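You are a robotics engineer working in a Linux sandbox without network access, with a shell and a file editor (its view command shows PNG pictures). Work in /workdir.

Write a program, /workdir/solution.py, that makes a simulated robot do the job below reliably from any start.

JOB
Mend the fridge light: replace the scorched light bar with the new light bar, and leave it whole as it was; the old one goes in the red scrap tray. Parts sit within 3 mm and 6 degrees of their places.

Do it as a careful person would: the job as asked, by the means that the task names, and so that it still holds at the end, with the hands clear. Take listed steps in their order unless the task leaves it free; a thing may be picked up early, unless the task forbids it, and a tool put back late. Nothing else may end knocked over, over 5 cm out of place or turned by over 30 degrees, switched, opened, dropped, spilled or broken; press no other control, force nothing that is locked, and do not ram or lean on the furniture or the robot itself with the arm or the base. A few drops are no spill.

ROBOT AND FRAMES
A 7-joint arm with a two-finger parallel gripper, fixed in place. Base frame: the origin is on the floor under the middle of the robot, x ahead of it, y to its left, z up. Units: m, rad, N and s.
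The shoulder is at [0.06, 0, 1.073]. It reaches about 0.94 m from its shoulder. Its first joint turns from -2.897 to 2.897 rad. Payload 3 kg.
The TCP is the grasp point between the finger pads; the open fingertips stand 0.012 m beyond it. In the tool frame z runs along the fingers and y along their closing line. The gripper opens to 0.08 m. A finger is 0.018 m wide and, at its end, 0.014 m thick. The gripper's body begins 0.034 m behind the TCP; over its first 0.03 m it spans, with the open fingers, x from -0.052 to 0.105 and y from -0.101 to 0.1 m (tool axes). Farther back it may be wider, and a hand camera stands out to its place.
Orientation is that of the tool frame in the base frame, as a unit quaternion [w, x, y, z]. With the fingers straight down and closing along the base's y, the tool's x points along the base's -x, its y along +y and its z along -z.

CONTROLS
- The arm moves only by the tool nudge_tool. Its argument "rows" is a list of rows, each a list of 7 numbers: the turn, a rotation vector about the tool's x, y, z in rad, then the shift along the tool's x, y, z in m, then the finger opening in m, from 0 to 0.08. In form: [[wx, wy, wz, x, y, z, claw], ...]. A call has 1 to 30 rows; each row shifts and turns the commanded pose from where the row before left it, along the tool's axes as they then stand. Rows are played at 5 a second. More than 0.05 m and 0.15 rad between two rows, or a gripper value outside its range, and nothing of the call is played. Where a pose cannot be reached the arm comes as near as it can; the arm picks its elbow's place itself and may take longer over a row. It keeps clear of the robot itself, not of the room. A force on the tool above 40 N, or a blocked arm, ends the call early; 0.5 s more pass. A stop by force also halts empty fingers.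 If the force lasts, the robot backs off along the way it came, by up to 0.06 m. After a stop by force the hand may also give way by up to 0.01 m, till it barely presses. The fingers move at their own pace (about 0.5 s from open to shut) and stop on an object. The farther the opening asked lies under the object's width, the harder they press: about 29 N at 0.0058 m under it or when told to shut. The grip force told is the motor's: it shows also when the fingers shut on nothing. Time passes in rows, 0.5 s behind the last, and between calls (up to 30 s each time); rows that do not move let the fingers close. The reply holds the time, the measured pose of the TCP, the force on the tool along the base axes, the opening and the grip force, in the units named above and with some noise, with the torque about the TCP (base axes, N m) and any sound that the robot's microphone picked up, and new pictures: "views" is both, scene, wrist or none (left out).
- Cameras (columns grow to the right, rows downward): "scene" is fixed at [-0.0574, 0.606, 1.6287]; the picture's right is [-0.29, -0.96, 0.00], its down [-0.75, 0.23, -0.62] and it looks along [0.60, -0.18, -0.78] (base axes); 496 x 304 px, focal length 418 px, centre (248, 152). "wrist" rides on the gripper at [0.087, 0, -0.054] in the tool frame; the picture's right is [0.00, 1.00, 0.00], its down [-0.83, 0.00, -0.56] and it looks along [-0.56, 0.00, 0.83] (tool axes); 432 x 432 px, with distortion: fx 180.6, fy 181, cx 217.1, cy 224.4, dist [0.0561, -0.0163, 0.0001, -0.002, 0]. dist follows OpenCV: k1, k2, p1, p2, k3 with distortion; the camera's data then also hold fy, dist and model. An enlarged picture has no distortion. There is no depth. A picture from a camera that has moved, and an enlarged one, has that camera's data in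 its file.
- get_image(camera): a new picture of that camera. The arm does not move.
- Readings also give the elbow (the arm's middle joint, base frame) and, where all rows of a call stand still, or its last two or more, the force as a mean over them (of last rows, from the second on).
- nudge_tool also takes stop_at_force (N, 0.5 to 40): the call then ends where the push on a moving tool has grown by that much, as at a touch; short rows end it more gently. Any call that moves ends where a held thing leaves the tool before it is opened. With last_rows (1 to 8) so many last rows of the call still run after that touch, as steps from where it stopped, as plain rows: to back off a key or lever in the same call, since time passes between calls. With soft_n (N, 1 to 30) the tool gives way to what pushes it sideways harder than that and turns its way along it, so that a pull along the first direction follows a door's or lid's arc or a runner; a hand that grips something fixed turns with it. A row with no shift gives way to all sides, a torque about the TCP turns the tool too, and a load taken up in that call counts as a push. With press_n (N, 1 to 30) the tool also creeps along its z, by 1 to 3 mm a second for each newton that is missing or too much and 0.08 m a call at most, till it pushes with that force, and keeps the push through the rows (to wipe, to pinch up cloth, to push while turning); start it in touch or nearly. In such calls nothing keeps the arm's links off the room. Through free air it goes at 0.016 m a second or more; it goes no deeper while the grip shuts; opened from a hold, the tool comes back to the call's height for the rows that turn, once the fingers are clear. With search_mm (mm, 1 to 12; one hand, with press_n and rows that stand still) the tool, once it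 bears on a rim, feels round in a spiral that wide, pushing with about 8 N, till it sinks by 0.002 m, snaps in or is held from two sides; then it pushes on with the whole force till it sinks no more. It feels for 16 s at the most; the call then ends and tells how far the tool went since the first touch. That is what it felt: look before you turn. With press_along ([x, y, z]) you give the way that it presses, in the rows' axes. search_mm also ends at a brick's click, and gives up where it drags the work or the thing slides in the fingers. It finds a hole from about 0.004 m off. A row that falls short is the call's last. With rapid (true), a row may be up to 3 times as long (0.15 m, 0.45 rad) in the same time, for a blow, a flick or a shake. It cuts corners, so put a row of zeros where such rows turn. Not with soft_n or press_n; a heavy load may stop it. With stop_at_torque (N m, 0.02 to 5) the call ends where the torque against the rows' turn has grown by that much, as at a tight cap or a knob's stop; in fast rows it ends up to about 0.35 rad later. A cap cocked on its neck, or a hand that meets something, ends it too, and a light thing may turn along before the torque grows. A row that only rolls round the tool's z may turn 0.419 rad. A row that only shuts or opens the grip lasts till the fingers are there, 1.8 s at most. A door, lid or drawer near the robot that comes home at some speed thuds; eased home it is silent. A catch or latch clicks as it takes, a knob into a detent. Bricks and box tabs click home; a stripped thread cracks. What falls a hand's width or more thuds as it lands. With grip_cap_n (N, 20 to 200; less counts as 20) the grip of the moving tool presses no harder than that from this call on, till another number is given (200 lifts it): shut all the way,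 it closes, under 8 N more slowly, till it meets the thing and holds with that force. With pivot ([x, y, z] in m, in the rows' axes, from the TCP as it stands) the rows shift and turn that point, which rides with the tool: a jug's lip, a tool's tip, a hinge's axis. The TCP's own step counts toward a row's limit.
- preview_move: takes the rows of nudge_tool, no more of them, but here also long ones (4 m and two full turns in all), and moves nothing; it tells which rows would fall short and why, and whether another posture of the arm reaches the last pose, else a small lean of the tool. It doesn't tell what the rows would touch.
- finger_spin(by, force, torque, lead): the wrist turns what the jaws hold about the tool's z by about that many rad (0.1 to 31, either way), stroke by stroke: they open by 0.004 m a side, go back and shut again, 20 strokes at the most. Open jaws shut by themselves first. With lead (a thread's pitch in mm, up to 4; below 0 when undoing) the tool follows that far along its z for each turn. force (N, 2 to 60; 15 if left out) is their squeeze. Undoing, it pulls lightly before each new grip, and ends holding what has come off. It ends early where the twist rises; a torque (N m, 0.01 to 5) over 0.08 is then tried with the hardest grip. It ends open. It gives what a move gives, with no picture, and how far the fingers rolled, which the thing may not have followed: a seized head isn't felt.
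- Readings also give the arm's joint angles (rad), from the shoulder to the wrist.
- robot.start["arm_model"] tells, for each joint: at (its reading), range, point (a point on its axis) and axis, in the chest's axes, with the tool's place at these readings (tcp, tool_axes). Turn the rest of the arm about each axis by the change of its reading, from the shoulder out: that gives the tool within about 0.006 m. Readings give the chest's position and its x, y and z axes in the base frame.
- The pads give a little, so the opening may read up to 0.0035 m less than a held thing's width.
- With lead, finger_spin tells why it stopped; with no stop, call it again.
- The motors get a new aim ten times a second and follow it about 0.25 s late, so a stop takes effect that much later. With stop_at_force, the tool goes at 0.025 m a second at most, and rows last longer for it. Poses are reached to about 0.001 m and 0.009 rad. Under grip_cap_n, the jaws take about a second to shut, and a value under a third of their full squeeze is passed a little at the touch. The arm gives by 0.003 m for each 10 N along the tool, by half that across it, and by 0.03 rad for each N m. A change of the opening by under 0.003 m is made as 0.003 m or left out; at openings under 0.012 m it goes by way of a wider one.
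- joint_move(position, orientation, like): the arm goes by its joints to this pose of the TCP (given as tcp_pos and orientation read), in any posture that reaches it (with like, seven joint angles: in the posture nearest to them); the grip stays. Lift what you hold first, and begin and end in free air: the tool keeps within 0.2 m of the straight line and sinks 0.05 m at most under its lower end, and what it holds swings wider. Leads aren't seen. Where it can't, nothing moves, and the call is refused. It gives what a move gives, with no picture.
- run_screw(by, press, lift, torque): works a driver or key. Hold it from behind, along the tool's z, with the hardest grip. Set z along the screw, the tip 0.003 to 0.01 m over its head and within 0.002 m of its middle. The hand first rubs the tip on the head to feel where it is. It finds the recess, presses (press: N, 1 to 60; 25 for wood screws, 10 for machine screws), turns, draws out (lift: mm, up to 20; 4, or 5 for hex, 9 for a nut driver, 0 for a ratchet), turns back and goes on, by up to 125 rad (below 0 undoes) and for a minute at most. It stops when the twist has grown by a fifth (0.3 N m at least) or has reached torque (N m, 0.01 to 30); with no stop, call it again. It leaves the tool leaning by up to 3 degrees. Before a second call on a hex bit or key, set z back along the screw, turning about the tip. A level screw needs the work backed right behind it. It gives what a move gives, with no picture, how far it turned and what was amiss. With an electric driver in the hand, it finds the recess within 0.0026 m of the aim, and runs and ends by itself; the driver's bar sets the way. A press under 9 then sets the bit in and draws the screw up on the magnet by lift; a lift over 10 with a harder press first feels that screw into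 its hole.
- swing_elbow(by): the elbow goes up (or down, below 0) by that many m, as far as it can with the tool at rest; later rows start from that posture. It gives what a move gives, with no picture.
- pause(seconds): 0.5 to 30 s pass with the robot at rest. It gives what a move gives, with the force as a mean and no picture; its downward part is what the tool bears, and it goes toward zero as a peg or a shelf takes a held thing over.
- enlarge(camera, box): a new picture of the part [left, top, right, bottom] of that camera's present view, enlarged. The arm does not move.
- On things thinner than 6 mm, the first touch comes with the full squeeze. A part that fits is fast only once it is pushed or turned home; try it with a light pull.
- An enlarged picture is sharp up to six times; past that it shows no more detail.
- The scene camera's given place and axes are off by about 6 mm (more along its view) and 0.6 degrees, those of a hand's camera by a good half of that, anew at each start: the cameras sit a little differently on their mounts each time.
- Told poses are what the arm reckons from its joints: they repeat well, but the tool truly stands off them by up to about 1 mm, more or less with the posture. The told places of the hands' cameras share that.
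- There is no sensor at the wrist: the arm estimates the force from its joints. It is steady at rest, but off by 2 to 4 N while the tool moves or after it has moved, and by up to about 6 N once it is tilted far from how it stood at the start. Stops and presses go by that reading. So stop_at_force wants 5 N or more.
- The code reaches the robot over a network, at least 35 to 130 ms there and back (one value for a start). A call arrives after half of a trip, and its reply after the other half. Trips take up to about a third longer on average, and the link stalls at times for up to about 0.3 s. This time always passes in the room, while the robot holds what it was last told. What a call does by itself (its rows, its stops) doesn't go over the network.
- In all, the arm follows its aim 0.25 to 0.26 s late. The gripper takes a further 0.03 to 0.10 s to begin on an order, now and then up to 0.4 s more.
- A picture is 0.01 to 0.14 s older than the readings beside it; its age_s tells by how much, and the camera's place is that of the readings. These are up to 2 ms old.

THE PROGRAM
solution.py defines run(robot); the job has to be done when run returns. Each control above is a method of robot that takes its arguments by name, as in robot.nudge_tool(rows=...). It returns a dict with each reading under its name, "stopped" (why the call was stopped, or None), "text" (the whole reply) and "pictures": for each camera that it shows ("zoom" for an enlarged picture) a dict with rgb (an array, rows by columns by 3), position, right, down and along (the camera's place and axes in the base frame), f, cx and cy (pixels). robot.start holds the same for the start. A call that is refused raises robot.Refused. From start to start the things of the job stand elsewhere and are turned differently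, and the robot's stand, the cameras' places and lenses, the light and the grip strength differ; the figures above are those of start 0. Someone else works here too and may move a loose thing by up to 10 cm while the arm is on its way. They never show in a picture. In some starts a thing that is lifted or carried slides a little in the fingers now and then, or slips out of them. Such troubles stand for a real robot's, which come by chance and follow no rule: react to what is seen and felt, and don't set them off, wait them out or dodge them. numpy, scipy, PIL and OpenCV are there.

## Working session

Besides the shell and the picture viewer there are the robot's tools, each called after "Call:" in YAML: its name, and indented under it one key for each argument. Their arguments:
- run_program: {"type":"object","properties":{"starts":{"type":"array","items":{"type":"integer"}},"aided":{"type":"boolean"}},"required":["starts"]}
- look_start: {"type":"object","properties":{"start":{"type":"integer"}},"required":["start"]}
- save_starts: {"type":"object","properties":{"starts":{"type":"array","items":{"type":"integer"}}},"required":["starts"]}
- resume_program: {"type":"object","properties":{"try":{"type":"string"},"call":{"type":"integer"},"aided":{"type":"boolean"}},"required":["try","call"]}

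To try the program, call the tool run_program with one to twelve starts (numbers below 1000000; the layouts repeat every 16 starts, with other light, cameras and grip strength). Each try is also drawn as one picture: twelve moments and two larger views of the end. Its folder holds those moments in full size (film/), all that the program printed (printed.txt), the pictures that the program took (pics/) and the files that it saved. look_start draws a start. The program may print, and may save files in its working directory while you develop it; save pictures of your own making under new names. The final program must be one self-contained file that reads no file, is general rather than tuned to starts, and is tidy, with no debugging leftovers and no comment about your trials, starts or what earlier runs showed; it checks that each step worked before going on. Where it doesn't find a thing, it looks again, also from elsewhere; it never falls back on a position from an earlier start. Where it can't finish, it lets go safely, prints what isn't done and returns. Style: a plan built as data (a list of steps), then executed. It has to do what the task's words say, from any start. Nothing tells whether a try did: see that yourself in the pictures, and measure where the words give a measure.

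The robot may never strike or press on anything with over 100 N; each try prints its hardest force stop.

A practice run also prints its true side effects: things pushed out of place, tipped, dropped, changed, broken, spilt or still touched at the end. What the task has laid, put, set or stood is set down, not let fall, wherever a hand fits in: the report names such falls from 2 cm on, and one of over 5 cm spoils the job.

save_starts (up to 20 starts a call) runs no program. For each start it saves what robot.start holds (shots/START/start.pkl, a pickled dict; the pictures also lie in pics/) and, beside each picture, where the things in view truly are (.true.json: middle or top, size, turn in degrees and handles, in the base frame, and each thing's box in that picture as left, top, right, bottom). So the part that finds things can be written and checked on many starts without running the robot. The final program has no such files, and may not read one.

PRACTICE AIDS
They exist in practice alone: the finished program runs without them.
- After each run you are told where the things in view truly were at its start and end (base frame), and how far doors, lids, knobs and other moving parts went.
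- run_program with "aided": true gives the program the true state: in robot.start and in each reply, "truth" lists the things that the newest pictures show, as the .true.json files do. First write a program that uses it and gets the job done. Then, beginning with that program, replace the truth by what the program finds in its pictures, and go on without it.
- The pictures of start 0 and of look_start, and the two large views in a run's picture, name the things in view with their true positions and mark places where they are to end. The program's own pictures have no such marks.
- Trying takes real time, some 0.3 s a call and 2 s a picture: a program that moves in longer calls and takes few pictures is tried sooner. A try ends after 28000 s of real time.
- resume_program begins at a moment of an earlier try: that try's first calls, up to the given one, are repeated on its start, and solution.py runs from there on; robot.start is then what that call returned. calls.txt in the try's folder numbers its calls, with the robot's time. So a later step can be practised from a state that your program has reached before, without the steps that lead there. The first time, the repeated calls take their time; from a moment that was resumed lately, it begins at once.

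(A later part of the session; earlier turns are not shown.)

```bash
cd /workdir && cat dev/src/c_vision.py
```

```text
# ---------------------------------------------------------------- seeing

def camera_pose(picture):
    axes = np.array([picture[axis] for axis in ("right", "down", "along")]).T
    return pose(picture["position"], Rotation.from_matrix(axes).as_rotvec())


def hues_of(rgb):
    r, g, b = np.moveaxis(rgb + 4.0, -1, 0)
    return (b - r) / (b + r), (2 * g - r - b) / (2 * g + r + b)


def white_balance(rgb):
    """Channel gains that give the bench, the picture's one large blue area, its own hue."""
    smooth = cv2.blur(rgb.astype(np.float32), (5, 5))
    blueness = hues_of(smooth)[0]
    bench = np.median(smooth[abs(blueness - np.percentile(blueness, 92)) < 0.05], axis=0)
    gains = np.array([1 - HUES["bench"][0], 1, 1 + HUES["bench"][0]]) / (bench + 4)
    return (gains * (160 + 4)).astype(np.float32)


class View:
    """A picture without distortion, its camera's pose, and the solids that hide parts of it."""

    def __init__(self, picture, gains, correction=np.eye(4)):
        self.rgb = picture["rgb"].astype(np.float32) * gains
        self.size = np.array(self.rgb.shape[1::-1])
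        self.focal = picture["f"]
        self.centre = np.array([picture["cx"], picture["cy"]]) - 0.5
        self.camera = camera_pose(picture) @ correction
        self.tool = None
        self.hand = []
        smooth = cv2.GaussianBlur(self.rgb, (0, 0), 0.8)
        self.channels = np.dstack([smooth, abs(smooth[..., 0] - smooth[..., 2])])

    def pixels(self, points):
        """Where points given in the camera's frame show."""
        return self.focal * points[..., :2] / np.maximum(points[..., 2:], 1e-3) + self.centre

    def screens(self, solids):
        """The faces, in the camera's frame, of the hand and of these solids."""
        return [faces(moved(inv(self.camera), solid)) for solid in [*self.hand, *solids]]


class Chart:
    """A view laid out flat, as seen from straight above, on the level through a middle point."""

    def __init__(self, view, middle, half, cell=0.0025):
        self.origin, self.cell = np.array(middle) - (half, half, 0), cell
        x, y = np.meshgrid(*[np.arange(0, 2 * half, cell)] * 2)
        points = moved(inv(view.camera), self.origin + np.dstack([x, y, 0 * x]))
        at = view.pixels(points).astype(np.float32)
        shown = np.ones(view.rgb.shape[:2], np.uint8)
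        for solid in view.hand:
            outline = view.pixels(moved(inv(view.camera), solid)).clip(-9999, 9999)
            cv2.fillConvexPoly(shown, cv2.convexHull(outline.astype(np.int32)), 0)
        shown = cv2.erode(shown, np.ones((5, 5), np.uint8))
        self.seen = cv2.remap(shown, at, None, cv2.INTER_NEAREST) > 0
        self.hues = hues_of(cv2.remap(view.channels[..., :3], at, None, cv2.INTER_LINEAR))

    def likeness(self, hue, unseen=0.4):
        blueness, greenness, spread = HUES[hue]
        off = np.hypot(self.hues[0] - blueness, self.hues[1] - greenness) / spread
        return np.where(self.seen, np.exp(-off ** 2), unseen).astype(np.float32)

    def cells(self, points):
        """Rows and columns of these points, kept within the chart."""
        index = np.round((points - self.origin)[..., :2] / self.cell).astype(int)
        index = index.clip(0, len(self.seen) - 1)
        return index[..., 1], index[..., 0]

    def matches(self, sketch, turns, count=3):
        """The (score, x, y, heading) of the places that look most like the sketch."""
        maps = {hue: self.likeness(hue) for hue, _ in sketch}
        half = int(max(norm(outline[:, :2], axis=1).max() for _, outline in sketch) / self.cell) + 1
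        best, heading = np.zeros((2, *self.seen.shape))
        for turn in turns:
            layers = np.full((2 * half + 1,) * 2, -1, np.int32)
            for k, (_, outline) in enumerate(sketch):
                corners = moved(pose(turn=(0, 0, turn)), outline)[:, :2] / self.cell + half
                cv2.fillConvexPoly(layers, np.round(corners * 16).astype(np.int32), k, shift=4)
            score = 1.0
            for k, (hue, _) in enumerate(sketch):
                kernel = (layers == k).astype(np.float32)
                share = cv2.filter2D(maps[hue], -1, kernel / kernel.sum(),
                                     borderType=cv2.BORDER_CONSTANT).clip(0)
                score = score * (np.sqrt(share) if hue == "bench" else share ** 2)
            heading[score > best] = turn
            best = np.maximum(best, score)
        found = []
        for _ in range(count):
            row, column = np.unravel_index(best.argmax(), best.shape)
            x, y = self.origin[:2] + self.cell * np.array([column, row])
            found.append((best[row, column], x, y, heading[row, column]))
            cv2.circle(best, (int(column), int(row)), half * 2 // 3, 0, -1)
        return found


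def ray_hits(planes, points, margin):
    """Whether the lines of sight through the points meet a solid, and whether before them."""
    along, gap = points @ planes[:, :3].T, margin - planes[:, 3]
    depth = gap / np.where(abs(along) < 1e-12, 1e-12, along)
    near = np.where(along < 0, depth, 0).max(1)
    meets = near < np.where(along >= 0, depth, np.inf).min(1)
    return meets, meets & (near < 1)


def edge_samples(view, shape, corners, screens):
    """Points on a shape's visible edges: corner indices, place between them, normal and tint."""
    pixels = view.pixels(corners)
    hulls = [faces(corners[index]) for index, _ in shape.solids]
    loops = [(index[ConvexHull(pixels[index], qhull_options="QJ").vertices], tint, k)
             for k, (index, tint) in enumerate(shape.solids) if tint]
    for index, tint in shape.marks:
        x, y = pixels[index].T
        if x @ np.roll(y, -1) < y @ np.roll(x, -1):
            loops.append((index[::-1], tint, None))
    found = [np.zeros((0, 9))]
    for first, tint, own in loops:
        second = np.roll(first, -1)
        length = norm(pixels[second] - pixels[first], axis=1)
        count = np.clip(length // 6, length > 1.5, 80).astype(int)
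        t = np.concatenate([(np.arange(n) + 0.5) / max(n, 1) for n in count])
        i, j = np.repeat(first, count), np.repeat(second, count)
        t = t * corners[i, 2] / (t * corners[i, 2] + (1 - t) * corners[j, 2])
        points = corners[i] + t[:, None] * (corners[j] - corners[i])
        side = pixels[j] - pixels[i]
        normal = side[:, ::-1] * (1, -1) / norm(side, axis=1, keepdims=True)
        at = view.pixels(points)
        keep = ((at > 3) & (at < view.size - 4)).all(1) & (points[:, 2] > 0.01)
        nearby = [(planes, -0.0003) for k, planes in enumerate(hulls) if k != own]
        for planes, margin in nearby + [(planes, 0.001) for planes in screens]:
            if tint is PALE and own is not None:  # a pale outline shows only against the bench
                keep &= ~ray_hits(planes, points, 0.0007)[0]
            else:
                keep &= ~ray_hits(planes, points, margin)[1]
        found.append(np.c_[i, j, t, normal, np.tile(tint, (len(t), 1))][keep])
    found = np.vstack(found)
    return *found[:, :2].T.astype(int), found[:, 2:3], found[:, 3:5], found[:, 5:]


def nearest_edges(view, at, normal, tint, reach):
    """How far along each normal the picture has an edge of that tint, and whether it has one."""
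    offsets = np.arange(-np.ceil(reach) - 2, np.ceil(reach) + 2.1, 0.5)
    profile = 0
    for aside in (-2, 0, 2):
        line = (at + aside * normal[:, ::-1] * (-1, 1))[:, None] + offsets[:, None] * normal[:, None]
        profile = profile + cv2.remap(view.channels, line.astype(np.float32), None,
                                      cv2.INTER_LINEAR, borderMode=cv2.BORDER_REPLICATE) / 3
    step = profile[:, :-4] - profile[:, 4:]
    gain = np.where(tint.any(1)[:, None], np.einsum("nsc,nc->ns", step, tint),
                    norm(step[..., :3], axis=2) / 2)
    before, here, after, offsets = gain[:, :-2], gain[:, 1:-1], gain[:, 2:], offsets[3:-3]
    peaks = np.where((here >= before) & (here > after), here, 0)
    k = (peaks * np.exp(-0.7 * (offsets / reach) ** 2)).argmax(1)
    pick = np.arange(len(k)), k
    bend = np.minimum(before[pick] - 2 * here[pick] + after[pick], -1e-6)
    between = np.clip((before[pick] - after[pick]) / bend, -1, 1) / 4
    return offsets[k] + between, peaks[pick] > 7


def fit_edges(sights, shape, slack, reach):
    """Parameters that lay a shape's edges on those of some pictures, and the share that agree.

    A sight is a view, its screens, and the shape's pose in its camera for given parameters.
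    Slack is how far each parameter may stray from zero, reach how far off an edge may be.
    """
    slack = np.array(slack, float)
    x = np.zeros(len(slack))
    while True:
        columns = []
        for view, screens, place in sights:
            corners = moved(place(x), shape.corners)
            i, j, t, normal, tint = edge_samples(view, shape, corners, screens)
            if len(i) < 12:
                return x, 0.0
            points = shape.corners[i] + t * (shape.corners[j] - shape.corners[i])
            at = view.pixels(moved(place(x), points))
            slope = [((view.pixels(moved(place(x + 1e-6 * e), points)) - at) * normal).sum(1) / 1e-6
                     for e in np.eye(len(x))]
            scale = view.focal / np.median(corners[i, 2])
            window = max(2.0, reach * scale)
            columns.append((np.array(slope).T, *nearest_edges(view, at, normal, tint, window),
                            np.full(len(i), window), np.full(len(i), max(1.3, 0.0003 * scale))))
        slope, offset, found, window, near = map(np.concatenate, zip(*columns))
        change = np.zeros(len(x))
        for softness in (0.6, 0.4, 0.25, 0.25):
            miss = (offset - slope @ change) / (softness * window)
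            weight = found / (1 + miss ** 2) ** 2 / np.maximum(1, window / 3) ** 2
            change = np.linalg.solve(slope.T @ (slope * weight[:, None]) + np.diag(slack ** -2),
                                     slope.T @ (weight * offset) - x / slack ** 2)
        x = x + change
        if reach < 0.0006:
            return x, np.mean(found & (abs(offset - slope @ change) < near))
        reach *= 0.65


def fit_pose(view, kind, guess, slack, reach, hidden_by=()):
    """The pose near a guess at which a thing shows in a view, and how well it shows there."""
    start = inv(view.camera) @ guess
    sight = view, view.screens(hidden_by), lambda x: start @ pose(x[:3], x[3:])
    x, support = fit_edges([sight], kind.shape, slack, reach)
    return guess @ pose(x[:3], x[3:]), support


class Eye:
    """The camera on the hand."""

    def __init__(self, robot, arm):
        self.robot, self.arm = robot, arm
        self.lens = robot.start["pictures"]["wrist"]
        self.mount = inv(arm.at) @ camera_pose(self.lens)
        self.correction = np.eye(4)
        self.gains = None

    def shoot(self, points=None):
        """A new view, enlarged round the points if any are given."""
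        size = len(self.lens["rgb"])
        box = [0, 0, size, size]
        if points is not None:
            local = moved(inv(self.arm.at @ self.mount @ self.correction), points)
            at = self.lens["f"] * local[:, :2] / np.maximum(local[:, 2:], 0.01)
            at = (at + (self.lens["cx"], self.lens["cy"])).clip(0, size)
            half = int(np.clip(np.ptp(at, axis=0).max() / 2 + 10, size / 12, size / 2))
            x, y = ((at.min(0) + at.max(0)) / 2).clip(half, size - half).astype(int).tolist()
            box = [x - half, y - half, x + half, y + half]
        picture = self.robot.enlarge(camera="wrist", box=box)["pictures"]["zoom"]
        if self.gains is None:
            self.gains = white_balance(picture["rgb"])
        view = View(picture, self.gains, self.correction)
        view.tool = camera_pose(picture) @ inv(self.mount)
        palm = block(0.064, 0.2, -0.06, -0.034)
        view.hand = [moved(view.tool, solid) for solid in (*fingers(self.arm.width), palm)]
        return view
```

```bash
cd /workdir && cat dev/src/d_arm.py dev/src/z_debug.py; cat dev/mk.sh dev/lg.py dev/ed.py
```

```text
# ---------------------------------------------------------------- moving

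class Arm:
    """Turns paths of tool poses into rows, and knows roughly what the arm can reach."""

    GRIP_FORCE = 40
    WRIST_DEPTH, WRIST_OFFSET, FULL_STRETCH = 0.207, 0.088, 0.719

    def __init__(self, robot):
        self.robot, self.reading = robot, robot.start
        self.aim, self.claw = self.at, WIDE_OPEN
        model = robot.start["arm_model"]
        self.shoulder = np.add(robot.start["chest position"], model["point"][0])
        self.roll_range = model["range"][-1]

    @property
    def at(self):
        w, x, y, z = self.reading["orientation"]
        return pose(self.reading["tcp_pos"], Rotation.from_quat([x, y, z, w]).as_rotvec())

    @property
    def width(self):
        return self.reading["width"]

    def polar(self, point):
        """A point's distance from the arm's axis, and its bearing."""
        x, y = (point - self.shoulder)[:2]
        return np.hypot(x, y), np.arctan2(y, x)

    def posture(self, T):
        """How far the arm stretches for a tool pose, and the angle of its last joint there."""
        wrist = shift_of(T) - self.WRIST_DEPTH * T[:3, 2] - self.shoulder
        x, y, z = wrist @ T[:3, :3]
        low = np.mean(self.roll_range) - np.pi
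        roll = (np.arctan2(y, -x) - low) % (2 * np.pi) + low
        return np.hypot(np.hypot(x, y) - self.WRIST_OFFSET, z), roll

    def reaches(self, T, spare=0.0):
        stretch, roll = self.posture(T)
        low, high = self.roll_range
        return (stretch < self.FULL_STRETCH - spare and low + 0.1 < roll < high - 0.1
                and self.polar(shift_of(T))[0] > 0.33)

    def waypoints(self, path, step=0.04):
        """Poses a row apart along a path, turning the way that keeps the wrist off its stop."""
        def split(T):
            heading = heading_of(T)
            wanted = self.polar(shift_of(T))[1] + np.pi - self.posture(T)[1]
            heading += 2 * np.pi * np.round((wanted - heading) / (2 * np.pi))
            return heading, pose(turn=turn_of(pose(turn=(0, 0, -heading)) @ T))

        poses = []
        for start, end in zip([self.aim, *path], path):
            (heading, lean), (end_heading, end_lean) = split(start), split(end)
            shift, swing = shift_of(end) - shift_of(start), end_heading - heading
            tilt = turn_of(inv(lean) @ end_lean)
            rows = int(np.ceil(max(norm(shift) / step, (abs(swing) + norm(tilt)) / 0.13, 1)))
            poses += poses[-1:]
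            poses += [pose(shift_of(start) + t * shift, (0, 0, heading + t * swing))
                      @ lean @ pose(turn=t * tilt) for t in np.arange(1, rows + 1) / rows]
        return poses

    def play(self, poses, **options):
        """Send poses as rows and keep track of the commanded pose; False if the arm stopped."""
        for first in range(0, len(poses), 30):
            batch = [self.aim, *poses[first:first + 30]]
            steps = [inv(a) @ b for a, b in zip(batch, batch[1:])]
            rows = [[*turn_of(step).tolist(), *shift_of(step).tolist(), float(self.claw)]
                    for step in steps]
            self.reading = self.robot.nudge_tool(rows=rows, grip_cap_n=self.GRIP_FORCE, **options)
            if self.reading["stopped"]:
                nearest = min(batch, key=lambda T: norm(shift_of(T - self.at)))
                self.aim = raised(nearest, self.at[2, 3] - nearest[2, 3])
                return False
            self.aim = batch[-1]
            if "out of reach" in self.reading["text"]:
                self.aim = self.at
        return True

    def follow(self, *path, step=0.04, **options):
        return self.play(self.waypoints(path, step), **options)

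    def feel_towards(self, T, step=0.002):
        """Move slowly to a pose; True if something is touched on the way."""
        return not self.follow(T, step=step, stop_at_force=6)

    def set_fingers(self, opening, rows=2):
        self.claw = opening
        self.play([self.aim] * rows)

    def settle(self, T):
        """Go to a pose near by through free air, and correct the commanded pose if it has drifted."""
        for _ in range(3):
            self.follow(T, step=0.02)
            error = inv(T) @ self.at
            if norm(shift_of(error)) < 0.001 and norm(turn_of(error)) < 0.008:
                break
            self.aim = T @ pose(0.6 * shift_of(error), 0.6 * turn_of(error))

    def press(self, force):
        self.play([self.aim] * 6, press_n=force)
        self.aim = raised(self.aim, self.at[2, 3] - self.aim[2, 3])


# ================================================================ DEV ONLY
import time as _time, pickle as _pickle, traceback as _tb, os as _os, sys as _sys
np.set_printoptions(precision=2, suppress=True, linewidth=220)
_D = dict(n=0, job=None, cmd=None, last=None, t0=_time.process_time(), pic=0)
def _log(*a):
    with open('log.txt', 'a') as f: print(*a, file=f)
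def _tw(T): return ' '.join('%.1f' % v for v in shift_of(T) * 1000) + ' | ' + ' '.join('%.0f' % v for v in turn_of(T) * 1000)
def _rel(T):
    j = _D['job']
    return T if j is None or j.jig.pose is None else inv(j.jig.pose) @ T
class _Robot:
    def __init__(s, r): s._r = r; s.start = r.start; s.Refused = r.Refused
    def __getattr__(s, name):
        def call(**kw):
            _D['n'] += 1
            r = getattr(s._r, name)(**kw)
            if r.get('truth'): _D['truth'] = r['truth']
            if name == 'enlarge':
                _D['pic'] += 1
                _log('  #%d pic %s' % (_D['n'], kw['box']), *[(t['name'], t['centre'], t['yaw'], t['tilt']) for t in r.get('truth') or [] if t['name'] not in ('leaflet', 'red scrap tray')])
            elif 'tcp_pos' in r:
                known = ('t:','tcp_pos','orientation','force','wrist_torque','width','grip_force','joint','elbow','chest','pictures','truth','stopped in','stops so far','joints allow','mean force')
                w, x, y, z = r['orientation']; at = pose(r['tcp_pos'], Rotation.from_quat([x, y, z, w]).as_rotvec())
                goal = _D['job'].arm.aim
                for row in kw.get('rows', []): goal = goal @ pose(row[3:6], row[:3])
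                opts = {k: v for k, v in kw.items() if k not in ('rows', 'grip_cap_n')}
                _log('  #%d t%.1f n%d' % (_D['n'], r['t'], len(kw.get('rows', []))), opts or '', 'at', _tw(_rel(at) @ DOWN), ' err', _tw(inv(goal @ DOWN) @ at @ DOWN), ' F', r['force'], 'w%.1f/%.0f g%.0f q7 %.2f' % (r['width'] * 1000, kw['rows'][-1][6] * 1000 if 'rows' in kw else -1, r['grip_force'], r['joint angles'][6]), (r['stopped'] or '')[:60].replace('the force on the tool changed by as much as', 'touch'), [x for x in r['text'].split('\n') if not x.startswith(known)] or '')
            return r
        return call
def _draw(view, shape, Tcam, screens, name):
    im = np.clip(view.rgb, 0, 255).astype(np.uint8)[:, :, ::-1].copy()
    try:
        c = moved(Tcam, shape.corners)
        i, j, t, normal, tint = edge_samples(view, shape, c, screens)
        at = view.pixels(c[i] + t * (c[j] - c[i]))
        if len(i):
            off, found = nearest_edges(view, at, normal, tint, 2.0)
            for a, o, g in zip(at, off, found):
                cv2.circle(im, tuple((a * 16).astype(int).tolist()), 12, (0, 255, 0) if g and abs(o) < 1.3 else (0, 0, 255) if g else (255, 0, 255), -1, cv2.LINE_AA, 4)
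    except Exception as e: _log('draw', repr(e))
    _os.makedirs('fit', exist_ok=True)
    cv2.imwrite('fit/%s.jpg' % name, im, [cv2.IMWRITE_JPEG_QUALITY, 88])
_vi = View.__init__
def _v(self, picture, *a): _vi(self, picture, *a); self.raw = picture['rgb']
View.__init__ = _v
_fit_pose = fit_pose
def fit_pose(view, kind, guess, slack, reach, hidden_by=()):
    T, sup = _fit_pose(view, kind, guess, slack, reach, hidden_by)
    name = [k for k, v in globals().items() if v is kind][0]
    _log('    fit %s sup %.2f  at %s  moved %s' % (name, sup, _tw(_rel(T)), _tw(inv(guess) @ T)))
    _D['k'] = _D.get('k', 0) + 1
    tag = '%03d_%d_%s' % (_D['n'], _D['k'], name)
    _draw(view, kind.shape, inv(view.camera) @ T, view.screens(hidden_by), tag)
    _pickle.dump(dict(jpg=cv2.imencode('.png', view.raw)[1], n=_D['n'], name=name, gains=_D['job'].eye.gains, camera=view.camera, tool=view.tool, hand=view.hand, focal=view.focal, centre=view.centre, guess=guess, slack=slack, reach=reach, hidden=hidden_by, T=T, sup=sup, jig=_D['job'].jig.pose), open('fit/%s.pk' % tag, 'wb'))
    return T, sup
_matches = Chart.matches
def _m(self, sketch, turns, count=3):
    r = _matches(self, sketch, turns, count); _log('    matches', sketch[0][0], np.array(r).round(3).tolist()); return r
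Chart.matches = _m
def _wrap(cls, name):
    f = getattr(cls, name)
    def g(self, *a, **k):
        _log(name, *[getattr(x, 'name', x) for x in a if isinstance(x, (str, Thing))], '(cpu %.1f)' % (_time.process_time() - _D['t0']))
        try: r = f(self, *a, **k)
        except (Setback, Stuck) as e:
            if not hasattr(e, 'told'): e.told = 1; _log('!!', type(e).__name__, e); _D.setdefault('ev', []).append(str(e))
            raise
        if name == 'calibrate': _log('   correction', _tw(self.eye.correction), 'jig', _tw(self.jig.pose))
        if name in ('inspect_grip', 'pick'): _log('   grip', _tw(inv(self.grip) @ DOWN))
        return r
    setattr(cls, name, g)
for _n in ('move', 'hunt', 'calibrate', 'pick', 'lay', 'fit', 'inspect_grip', 'withdraw', 'find'): _wrap(Job, _n)
_init = Job.__init__
def _i(self, robot): _init(self, robot); _D['job'] = self
Job.__init__ = _i
_run = run
def run(robot):
    try: _run(_Robot(robot))
    except Exception: _log(_tb.format_exc()); print(_tb.format_exc()[-600:])
    print('calls', _D['n'], 'pics', _D['pic'], _D.get('ev', ''))
#!/bin/bash
cd /workdir/dev/src
cat a_head.py b_models.py c_vision.py d_arm.py e_job.py > ../main.py
if [ "$1" = final ]; then cp ../main.py /workdir/solution.py; else cat ../main.py z_debug.py $1 > /workdir/solution.py; fi
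cd /workdir && python3 -c "import solution" && wc -l dev/main.py
import sys,re,glob
# condensed log: lg.py run [from] [to] [v]
f=glob.glob('/workdir/runs/%s*/log.txt'%sys.argv[1])[0]
a=int(sys.argv[2]) if len(sys.argv)>2 else 0; b=int(sys.argv[3]) if len(sys.argv)>3 else 99999; v=len(sys.argv)>4
n=0
for l in open(f):
    l=l.rstrip(); m=re.match(r'  #(\d+) ',l)
    if m: n=int(m.group(1))
    if not a<=n<=b: continue
    if ' pic [' in l:
        if v and sys.argv[4]=='t': print(l)
        continue
    if m and not v and not ('stopped' in l or 'heard' in l or 'press' in l or "['" in l): continue
    l=re.sub(r"\{'stop_at_force': (\d+)\}",r'saf\1',l); l=re.sub(r' \(cpu [\d.]+\)','',l); l=re.sub(r' q7 \S+','',l); l=re.sub(r' err .*? F ',' F ',l)
    l=re.sub(r'stopped in row (\d+): touch.*?( \[|$)',r'TOUCH\2',l)
    if not v and re.match(r'(find|inspect_grip|    fit JIG)',l): continue
    print(l[:200])
def sub(f, *pairs):
    p='/workdir/dev/src/'+f; s=open(p).read()
    for a,b in zip(pairs[::2],pairs[1::2]):
        assert s.count(a)==1, (f, s.count(a), a[:80])
        s=s.replace(a,b)
    open(p,'w').write(s)
def between(f, a, b, new):
    p='/workdir/dev/src/'+f; s=open(p).read()
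    assert s.count(a)==1, (f, s.count(a), a)
    i=s.index(a); j=s.index(b,i+1) if b else len(s)
    open(p,'w').write(s[:i]+new+s[j:])
```

```bash
cd /workdir && cat dev/src/e_job.py
```

```text
# ---------------------------------------------------------------- the job

@dataclass(eq=False)
class Thing:
    name: str
    kind: Kind
    seat: np.ndarray = None  # where it belongs, in the jig's frame
    pose: np.ndarray = None  # where it was last seen or left

    def solids(self):
        return [moved(self.pose, solid) for solid in self.kind.bulk]


# How far a fit may stray from its guess: along and about a thing's x, y and z.
LYING = (0.02, 0.02, 0.0005, 0.002, 0.002, 0.2)
SEATED = (0.001, 0.001, 0.001, 0.005, 0.01, 0.01)
GRIPPED = (0.003, 0.0003, 0.003, 0.002, 0.05, 0.002)


class Job:
    """Keeps track of where everything is, and carries out the plan's steps."""

    USUAL_BENCH_HEIGHT = 0.74  # a first guess only: the jig is then measured and touched
    HOVER = 0.052              # how far over a grasp or a resting place the hand stops to look
    ATTEMPTS = 7

    def __init__(self, robot):
        self.robot = robot
        self.arm = Arm(robot)
        self.eye = Eye(robot, self.arm)
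        self.jig, self.tray = Thing("jig", COVERED_JIG), Thing("scrap tray", TRAY)
        self.leaflet = Thing("leaflet", LEAFLET)
        self.parts = {name: Thing(name, kind, pose(at)) for name, (kind, at) in SEATS.items()}
        self.bench = self.USUAL_BENCH_HEIGHT
        self.chart = None   # the bench from above
        self.held = None    # the part in the hand
        self.grip = None    # its pose in the tool's frame

    # ---- room to move

    def others(self, *but):
        things = [self.jig, self.tray, self.leaflet, *self.parts.values()]
        return [t for t in things if t.pose is not None and t is not self.held and t not in but]

    def gap(self, points, things):
        """The least distance from the points to these things; below zero inside one."""
        gaps = [1.0]
        for thing in things:
            local = moved(inv(thing.pose), points)
            gaps += [(local @ planes[:, :3].T + planes[:, 3]).max(1).min()
                     for planes in thing.kind.bounds]
        return min(gaps)

    def clearance(self, poses, opening, loaded=False):
        """The least room that the hand, with what it holds if loaded, has at these poses."""
        points = hand_points(opening)
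        if loaded and self.held:
            points = np.vstack([points, moved(self.grip, self.held.kind.skin)])
        under_body = min(moved(T, HAND_BODY)[:, 2].min() for T in poses) - self.bench
        return min(under_body, self.gap(np.vstack([moved(T, points) for T in poses]), self.others()))

    def usable(self, T, opening, margin, spare=0.0):
        """Whether the hand can come straight down to this pose."""
        way = [raised(T, height) for height in (0, self.HOVER / 2, self.HOVER)]
        return (all(self.arm.reaches(at, spare) for at in way)
                and self.clearance(way, opening) > margin)

    def travel(self, goal, opening=None):
        """Go up, across and down to a pose, by the lowest way that is clear."""
        arm, start = self.arm, self.arm.aim
        arm.claw = arm.claw if opening is None else opening
        width = max(arm.width, arm.claw)
        margin = min(0.014, self.clearance([start, goal], width, loaded=True) - 0.001)
        for rise, pull in itertools.product(np.arange(0, 0.3, 0.015), (0, 0.15, 0.3)):
            top = max(start[2, 3], goal[2, 3]) + rise
            path = [raised(T, top - T[2, 3]) for T in (start, goal)]
            if pull:
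                across = arm.waypoints(path)
                middle = across[len(across) // 2 + 1]
                inward = (arm.shoulder - shift_of(middle)) * (pull, pull, 0)
                path.insert(1, pose(inward) @ middle)
            path = [T for T, last in zip([*path, goal], [start, *path])
                    if not np.allclose(T, last, atol=0.002)] or [goal]
            way = arm.waypoints(path, step=0.015)
            if (all(arm.posture(T)[0] < arm.FULL_STRETCH + 0.004 for T in way)
                    and self.clearance(way, width, loaded=True) > margin):
                if not arm.follow(*path):
                    raise Setback("the arm was stopped on its way")
                return
        raise Setback("there is no clear way for the hand")

    # ---- finding things

    def stations(self, target):
        """Poses from which to look over the bench round a point, the best first."""
        distance, bearing = self.arm.polar(target)
        for inward, swing, height in ((0.1, 0, 0.36), (0, 0.25, 0.3), (0, -0.25, 0.3),
                                      (0.2, 0, 0.33), (0.1, 0.7, 0.38), (0.1, -0.7, 0.38)):
            radius, angle = np.clip(distance - inward, 0.42, 0.7), bearing + swing
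            x, y = self.arm.shoulder[:2] + radius * np.array([np.cos(angle), np.sin(angle)])
            yield pose((x, y, self.bench + height), (0, 0, angle + np.pi)) @ DOWN

    def screens(self, thing):
        """The solids that may hide parts of a thing."""
        solids = [solid for other in self.others(thing) for solid in other.solids()]
        if self.held and self.held is not thing:
            solids.append(moved(self.arm.at @ self.grip, self.held.kind.box))
        return solids

    def measure(self, thing, view, guess, slack, reach):
        """Update a thing's pose from a view if it shows near the guess."""
        if thing.kind is CLIP:
            slack = (*slack[:3], 0.002, 0.002, 1e-5)
        found, support = fit_pose(view, thing.kind, guess, slack, reach, self.screens(thing))
        if support > 0.5:
            thing.pose = found
        return support > 0.5

    def search(self, thing, chart):
        """Take a close look at each place where the chart suggests that a thing may be."""
        kind = thing.kind
        turns = {CLIP: [0], LEAFLET: np.arange(0, 2 * np.pi, 0.07)}.get(kind, np.arange(0, np.pi, 0.1))
        slack = (0.02, 0.02, 0.01, 0.002, 0.002, 0.2) if thing is self.jig else LYING
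        for score, x, y, heading in chart.matches(kind.sketch, turns):
            guess = pose((x, y, self.bench), (0, 0, heading))
            taken = [t for t in self.others(thing) if norm(shift_of(t.pose - guess)) < 0.012]
            if score > 0.04 and not taken:
                view = self.eye.shoot(moved(guess, np.vstack(kind.bulk)))
                if self.measure(thing, view, guess, slack, 0.012):
                    return True
        return False

    def hunt(self, things, target):
        """Look for things from one station after another; returns those still missing."""
        for station in self.stations(target):
            self.travel(station, None if self.held else WIDE_OPEN)
            view = self.eye.shoot()
            missing = []
            for thing in things:
                level = self.bench + thing.kind.sketch[0][1][0, 2]
                if not self.search(thing, Chart(view, (*target[:2], level), 0.55)):
                    missing.append(thing)
            if self.chart is None and self.jig not in things:
                self.chart = Chart(view, (*target[:2], self.bench), 0.55)
            things = missing
            if all(thing is self.leaflet for thing in things):
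                return
        raise Stuck("could not find the " + " and the ".join(thing.name for thing in things))

    def workplace(self):
        """The middle of the bench's part within reach, as the scene camera shows it."""
        picture = self.robot.start["pictures"]["scene"]
        view = View(picture, white_balance(picture["rgb"]))
        chart = Chart(view, (*self.arm.shoulder[:2], self.bench), 0.8, cell=0.01)
        rows, columns = np.nonzero(chart.likeness("bench", unseen=0) > 0.5)
        points = chart.origin + chart.cell * np.c_[columns, rows, 0 * rows]
        points = points[norm((points - self.arm.shoulder)[:, :2], axis=1) < 0.8]
        return points.mean(0) if len(points) else shift_of(self.arm.at)

    def over_jig(self, turn=0.0, back=0.0):
        return self.jig.pose @ pose((0, 0, 0.125), (0, 0, turn)) @ pose((-back, 0, 0)) @ DOWN

    def place_jig(self, found):
        """Take this for the jig's pose, with the light as it is at the start."""
        found = pose(shift_of(found), (0, 0, heading_of(found)))
        middle = np.mean(self.arm.roll_range)
        self.jig.pose = min(found, found @ pose(turn=(0, 0, np.pi)),
                            key=lambda T: abs(self.arm.posture(T @ DOWN)[1] - middle))
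        self.bench = found[2, 3]
        for part in self.parts.values():
            if part.kind is not NEW_BAR:
                part.pose = self.jig.pose @ part.seat

    def calibrate(self):
        """Fix the camera's mounting and the jig's pose by three views and a touch on the cover."""
        arm, outline = self.arm, moved(self.jig.pose, COVERED_JIG.shape.corners)
        views = [self.eye.shoot(outline)]
        for turns in ((-1.5, -1.1, -0.7), (1.5, 1.1, 0.7), (0,)):
            poses = [self.over_jig(turn, back * bool(turn)) for back in (0.04, 0) for turn in turns]
            poses = [T for T in poses if arm.reaches(T) and self.clearance([T], WIDE_OPEN) > 0.01]
            if poses:
                self.travel(poses[0], WIDE_OPEN)
                views.append(self.eye.shoot(outline))
        if not poses:
            raise Stuck("the light is out of reach")
        cover = self.parts["cover"]
        top = cover.seat[2, 3] + COVER.size[2] + FINGERTIP
        arm.claw = 0.02
        touched = (arm.feel_towards(self.jig.pose @ pose((0, 0, top + 0.008)) @ DOWN, step=0.005)
                   or arm.feel_towards(self.jig.pose @ pose((0, 0, top - 0.015)) @ DOWN))
        jig = raised(self.jig.pose, arm.at[2, 3] - top - self.bench)
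        arm.claw = WIDE_OPEN
        arm.follow(self.over_jig())
        if not touched:
            raise Stuck("the cover is not where it shows")

        around = [solid for thing in self.others(self.jig) if not self.in_jig(thing)
                  for solid in thing.solids()]

        def sight(view):
            return view, view.screens(around), lambda x: (
                inv(view.camera @ pose(x[:3], x[3:6])) @ jig @ pose((*x[6:8], 0), (0, 0, x[8])))
        slack = [0.002] * 3 + [0.004] * 3 + [0.01, 0.01, 0.03]
        x, support = fit_edges([sight(view) for view in views], COVERED_JIG.shape, slack, 0.008)
        if support < 0.5:
            raise Stuck("the jig does not show clearly")
        self.eye.correction = pose(x[:3], x[3:6])
        self.jig.kind = JIG
        self.place_jig(jig @ pose((*x[6:8], 0), (0, 0, x[8])))
        for thing in self.others():
            if thing.pose[2, 3] < self.bench + 0.02:
                thing.pose[2, 3] = self.bench

    def survey(self):
        self.hunt([self.jig], self.workplace())
        self.place_jig(self.jig.pose)
        middle = moved(self.jig.pose, (0.1, -0.02, 0))
        self.hunt([self.tray, self.parts["new bar"], self.leaflet], middle)
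        self.calibrate()

    def in_jig(self, part):
        x, y, z = shift_of(inv(self.jig.pose) @ part.pose)
        return abs(x) < 0.1 and abs(y) < 0.04 and z > 0.02

    def glance(self, thing):
        """Look for a thing where it should be, from where the hand is."""
        if self.in_jig(thing):
            plate = moved(self.jig.pose, JIG.bulk[0])
            view = self.eye.shoot(np.vstack([plate, *thing.solids()]))
            self.measure(self.jig, view, self.jig.pose, (0.001, 0.001, 1e-5, 1e-5, 1e-5, 0.005), 0.001)
            return self.measure(thing, view, thing.pose, SEATED, 0.002)
        view = self.eye.shoot(moved(thing.pose, thing.kind.box))
        return self.measure(thing, view, thing.pose, LYING, 0.006)

    def find(self, thing):
        """Bring the hand over a thing and measure it there; hunt for it if it has gone."""
        for _ in range(3):
            if thing is self.tray:
                self.travel(raised(self.tray_spot() @ inv(self.grip), 0.07))
            elif self.in_jig(thing):
                self.travel(self.over_jig(), WIDE_OPEN)
            else:
                grasp, opening = self.grasp_for(thing)
                self.travel(raised(grasp, self.HOVER), opening)
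            if self.glance(thing):
                return
            self.hunt([thing], shift_of(thing.pose))
        raise Setback(f"the {thing.name} does not show clearly")

    def lies(self, part, goal):
        """Whether a part, as last measured, is where this goal wants it."""
        if goal == "seat":
            off = inv(self.jig.pose @ part.seat) @ part.pose
            rise = moved(off, part.kind.box)[:, 2] - part.kind.box[:, 2]
            return norm(shift_of(off)[:2]) < 0.002 and abs(rise).max() < 0.0015
        corners = moved(inv(self.tray.pose), moved(part.pose, part.kind.box))
        in_tray = (abs(corners) < (0.09, 0.055, 0.03)).all()
        return in_tray if goal == "tray" else not in_tray and not self.in_jig(part)

    # ---- choosing grasps and resting places

    def grasp_for(self, part):
        """The plainest reachable and free tool pose to take a part with, and the opening."""
        kind = part.kind
        if self.in_jig(part):
            at = pose(shift_of(part.pose), (0, 0, heading_of(self.jig.pose)))
            return raised(at, kind.grip_z) @ DOWN, kind.opening
        if kind is CLIP:
            turns = heading_of(self.jig.pose) + np.array([0, 3, -3, 6, 1, -1, 2, -2, 4, -4, 5, -5]) * np.pi / 6
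            skews = [0]
        else:
            turns = sorted(heading_of(part.pose) + np.array([0, np.pi]),
                           key=lambda turn: -np.cos(turn - heading_of(self.jig.pose)))
            skews = [0, 0.17, -0.17, 0.33, -0.33]
        most = max(0, kind.size[0] / 2 - 0.016)
        options = grid(span(-most, most, most / 4) if most else [0], np.linspace(-0.6, 0.6, 13),
                       (0, 0.12, -0.12), skews, (0, -0.008, 0.012))
        costs = abs(options) @ (1 / 0.03, 1 / 0.12, 1 / 0.06, 1 / 0.12, 1 / 0.02)
        for margin in (0.005, 0.002):
            for along, pitch, roll, skew, wider in options[costs.argsort()]:
                opening = min(kind.opening + wider, WIDE_OPEN)
                lean = pose(turn=(0, 0, skew)) @ pose(turn=(roll, 0, 0)) @ pose(turn=(0, pitch, 0)) @ DOWN
                height = max(kind.grip_z, 0.0015 - moved(lean, np.vstack(fingers(opening)))[:, 2].min())
                for turn in turns:
                    grasp = pose(shift_of(part.pose), (0, 0, turn)) @ pose((along, 0, height)) @ lean
                    if self.usable(grasp, opening, margin, spare=0.004):
                        return grasp, opening
        raise Stuck(f"the {part.name} cannot be reached")

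    def free_spot(self):
        """A bare piece of bench near the jig for the held part, out of the later steps' way."""
        part, kind = self.held, self.held.kind
        bare = (self.chart.likeness("bench", unseen=0) > 0.3).astype(np.uint8)
        room = cv2.distanceTransform(bare, cv2.DIST_L2, 3) * self.chart.cell
        needed = [moved(self.tray.pose @ pose((0, 0, 0.02), (0, 0, turn)) @ DOWN, hand_points(0.04))
                  for turn in (0, np.pi)]
        bar = self.parts["new bar"]
        if bar is not part and not self.in_jig(bar):
            grasp, opening = self.grasp_for(bar)
            needed.append(moved(grasp, hand_points(opening)))
        offsets = grid(np.arange(-0.4, 0.6, 0.0125), np.arange(-0.35, 0.35, 0.0125), [0])
        offsets = offsets[norm(offsets, axis=1).argsort()]
        for margin, border in ((0.009, 0.04), (0.009, 0.025), (0.004, 0.015)):
            for offset in offsets:
                spot = self.jig.pose @ pose(offset)
                if room[self.chart.cells(moved(spot, kind.skin))].min() < border:
                    continue
                if not (self.usable(raised(spot, kind.grip_z) @ DOWN, kind.opening, margin, 0.02)
                        and self.gap(moved(spot, kind.skin), self.others()) > min(border, 0.03)
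                        and self.gap(np.vstack(needed), [Thing(part.name, kind, pose=spot)]) > 0.004):
                    continue
                for turned in (spot, spot @ pose(turn=(0, 0, np.pi))):
                    if self.usable(turned @ inv(self.grip), kind.opening, 0.003, 0.01):
                        return turned
        raise Stuck(f"there is no room to lay the {part.name} down")

    def tray_spot(self):
        """The most level pose on the tray's floor at which the hand can let the held bar go."""
        kind = self.held.kind
        options = grid((0, 0.012, -0.012), (0, 0.009, -0.009), (0, 0.15, -0.15),
                       np.linspace(-0.32, 0.32, 9), np.linspace(-0.32, 0.32, 9))
        costs = abs(options) @ (1 / 0.03, 1 / 0.02, 1 / 0.3, 1 / 0.08, 1 / 0.04)
        for x, y, skew, roll, pitch in options[costs.argsort()]:
            lean = pose(turn=(0, 0, skew)) @ pose(turn=(roll, 0, 0)) @ pose(turn=(0, pitch, 0))
            lowest = moved(lean, kind.box)[:, 2].min()
            spots = [self.tray.pose @ pose((x, y, TRAY_FLOOR[2] - lowest), (0, 0, turn)) @ lean
                     for turn in (0, np.pi)]
            for spot in sorted(spots, key=lambda T: -T[:3, 0] @ self.jig.pose[:3, 0]):
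                if (self.usable(spot @ inv(self.grip), kind.opening - 0.004, 0.004, 0.006)
                        and self.gap(moved(spot, kind.skin), self.others()) > 0.003):
                    return spot
        raise Stuck("the scrap tray cannot be reached")

    # ---- handling parts

    def check_grip(self):
        """Notice by the fingers' opening when the part is not, or no longer, between them."""
        part = self.held
        if abs(self.arm.width + 0.0006 - part.kind.size[1]) > 0.003:
            self.held = None
            self.arm.set_fingers(part.kind.opening)
            raise Setback(f"the {part.name} is not in the hand")

    def inspect_grip(self):
        """Measure how the held part sits between the fingers."""
        self.check_grip()
        part = self.held
        view = self.eye.shoot(moved(self.arm.at @ self.grip, part.kind.box))
        if self.measure(part, view, view.tool @ self.grip, GRIPPED, 0.002):
            self.grip = inv(view.tool) @ part.pose

    def pick(self, part):
        arm, kind = self.arm, part.kind
        grasp, opening = self.grasp_for(part)
        seated = self.in_jig(part)
        self.travel(raised(grasp, 0.03 if seated else self.HOVER), opening)
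        if arm.feel_towards(grasp, step=0.005):
            blocked = arm.at[2, 3] - grasp[2, 3] > 0.003
            arm.follow(raised(arm.aim, self.HOVER if blocked else 0.001))
            if blocked:
                raise Setback(f"something is in the way of the {part.name}")
        arm.set_fingers(0.0, rows=5)
        grip = inv(arm.at) @ part.pose
        pitch = np.arctan2(grip[0, 2], -grip[2, 2])
        self.held, self.grip = part, pose(shift_of(grip) * (1, 0, 1), (0, -pitch, 0)) @ DOWN
        top = raised(grasp, 0.078 - part.seat[2, 3] if seated else self.HOVER)
        try:
            self.check_grip()
            if seated:
                arm.follow(raised(grasp, 0.016), step=0.003)
        finally:
            arm.follow(top, step=0.015)
        self.check_grip()

    def let_go(self, opening, then):
        part = self.held
        part.pose, self.held = self.arm.at @ self.grip, None
        self.arm.set_fingers(opening)
        self.arm.follow(raised(self.arm.aim, 0.02), then, step=0.02)

    def lay(self, spot, opening):
        """Lower the held part to a resting place until it is felt to bear, and let go."""
        arm, part = self.arm, self.held
        self.travel(raised(spot @ inv(self.grip), self.HOVER))
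        self.inspect_grip()
        goal = spot @ inv(self.grip)
        if not arm.feel_towards(raised(goal, 0.005), step=0.005):
            arm.feel_towards(raised(goal, -0.008))
        self.check_grip()
        if arm.at[2, 3] - goal[2, 3] > 0.005:
            arm.follow(raised(goal, self.HOVER))
            raise Setback(f"something lies where the {part.name} was to go")
        self.let_go(opening, raised(goal, self.HOVER))
        part.pose = pose(shift_of(part.pose) * (1, 1, 0) + (0, 0, spot[2, 3]), (0, 0, heading_of(part.pose)))

    def fit(self):
        """Lower the held part into its seat, and push it home if it is a push fit."""
        arm, part = self.arm, self.held
        seat = self.jig.pose @ part.seat
        self.travel(raised(seat, 0.078 - part.seat[2, 3]) @ inv(self.grip))
        self.inspect_grip()
        goal = seat @ inv(self.grip)
        entry = {COVER: 0.003, DIFFUSER: 0.003}.get(part.kind, 0.064 - part.seat[2, 3])
        arm.settle(raised(goal, entry + 0.003))
        if not arm.feel_towards(raised(goal, 0.004), step=0.004):
            arm.feel_towards(raised(goal, -0.006))
        if part.kind.snaps:
            arm.press(28)
        self.let_go(part.kind.opening, self.over_jig())
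        part.pose = seat

    def plainly_held(self):
        """Whether the grip is good enough to fit the part with."""
        kind = self.held.kind
        x, _, z = shift_of(inv(self.grip))
        return (abs(x) < 0.003 + 0.13 * kind.size[0] and -0.0015 < z - kind.grip_z < 0.005
                and norm(turn_of(self.grip @ DOWN)) < 0.11)

    def move(self, name, goal):
        """Bring a part to the bench, the tray or its seat, and see that it lies there."""
        part, trouble = self.parts[name], "it does not lie right"
        for _ in range(self.ATTEMPTS):
            try:
                if not self.held:
                    self.find(part)
                    if self.lies(part, goal):
                        return
                    self.pick(part)
                if goal == "seat" and self.plainly_held():
                    self.fit()
                elif goal == "tray":
                    self.find(self.tray)
                    self.lay(self.tray_spot(), part.kind.opening - 0.004)
                else:
                    self.lay(self.free_spot(), part.kind.opening)
                if self.glance(part) and self.lies(part, goal):
                    return
            except Setback as setback:
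                trouble = setback
        raise Stuck(f"gave up on the {name}: {trouble}")

    def withdraw(self):
        """Leave the hand empty and well above the bench."""
        try:
            if self.held:
                self.lay(self.free_spot(), self.held.kind.opening)
            if self.jig.pose is not None:
                self.travel(next(self.stations(shift_of(self.jig.pose))), WIDE_OPEN)
        except (Setback, Stuck) as trouble:
            print(f"Could not withdraw: {trouble}.")


def run(robot):
    job = Job(robot)
    for number, (_, action, *arguments) in enumerate(PLAN):
        try:
            getattr(job, action)(*arguments)
        except (Setback, Stuck, robot.Refused) as trouble:
            print(f"Stopped: {trouble}.")
            print("Not done: " + "; ".join(step[0] for step in PLAN[number:]) + ".")
            break
    job.withdraw()
```

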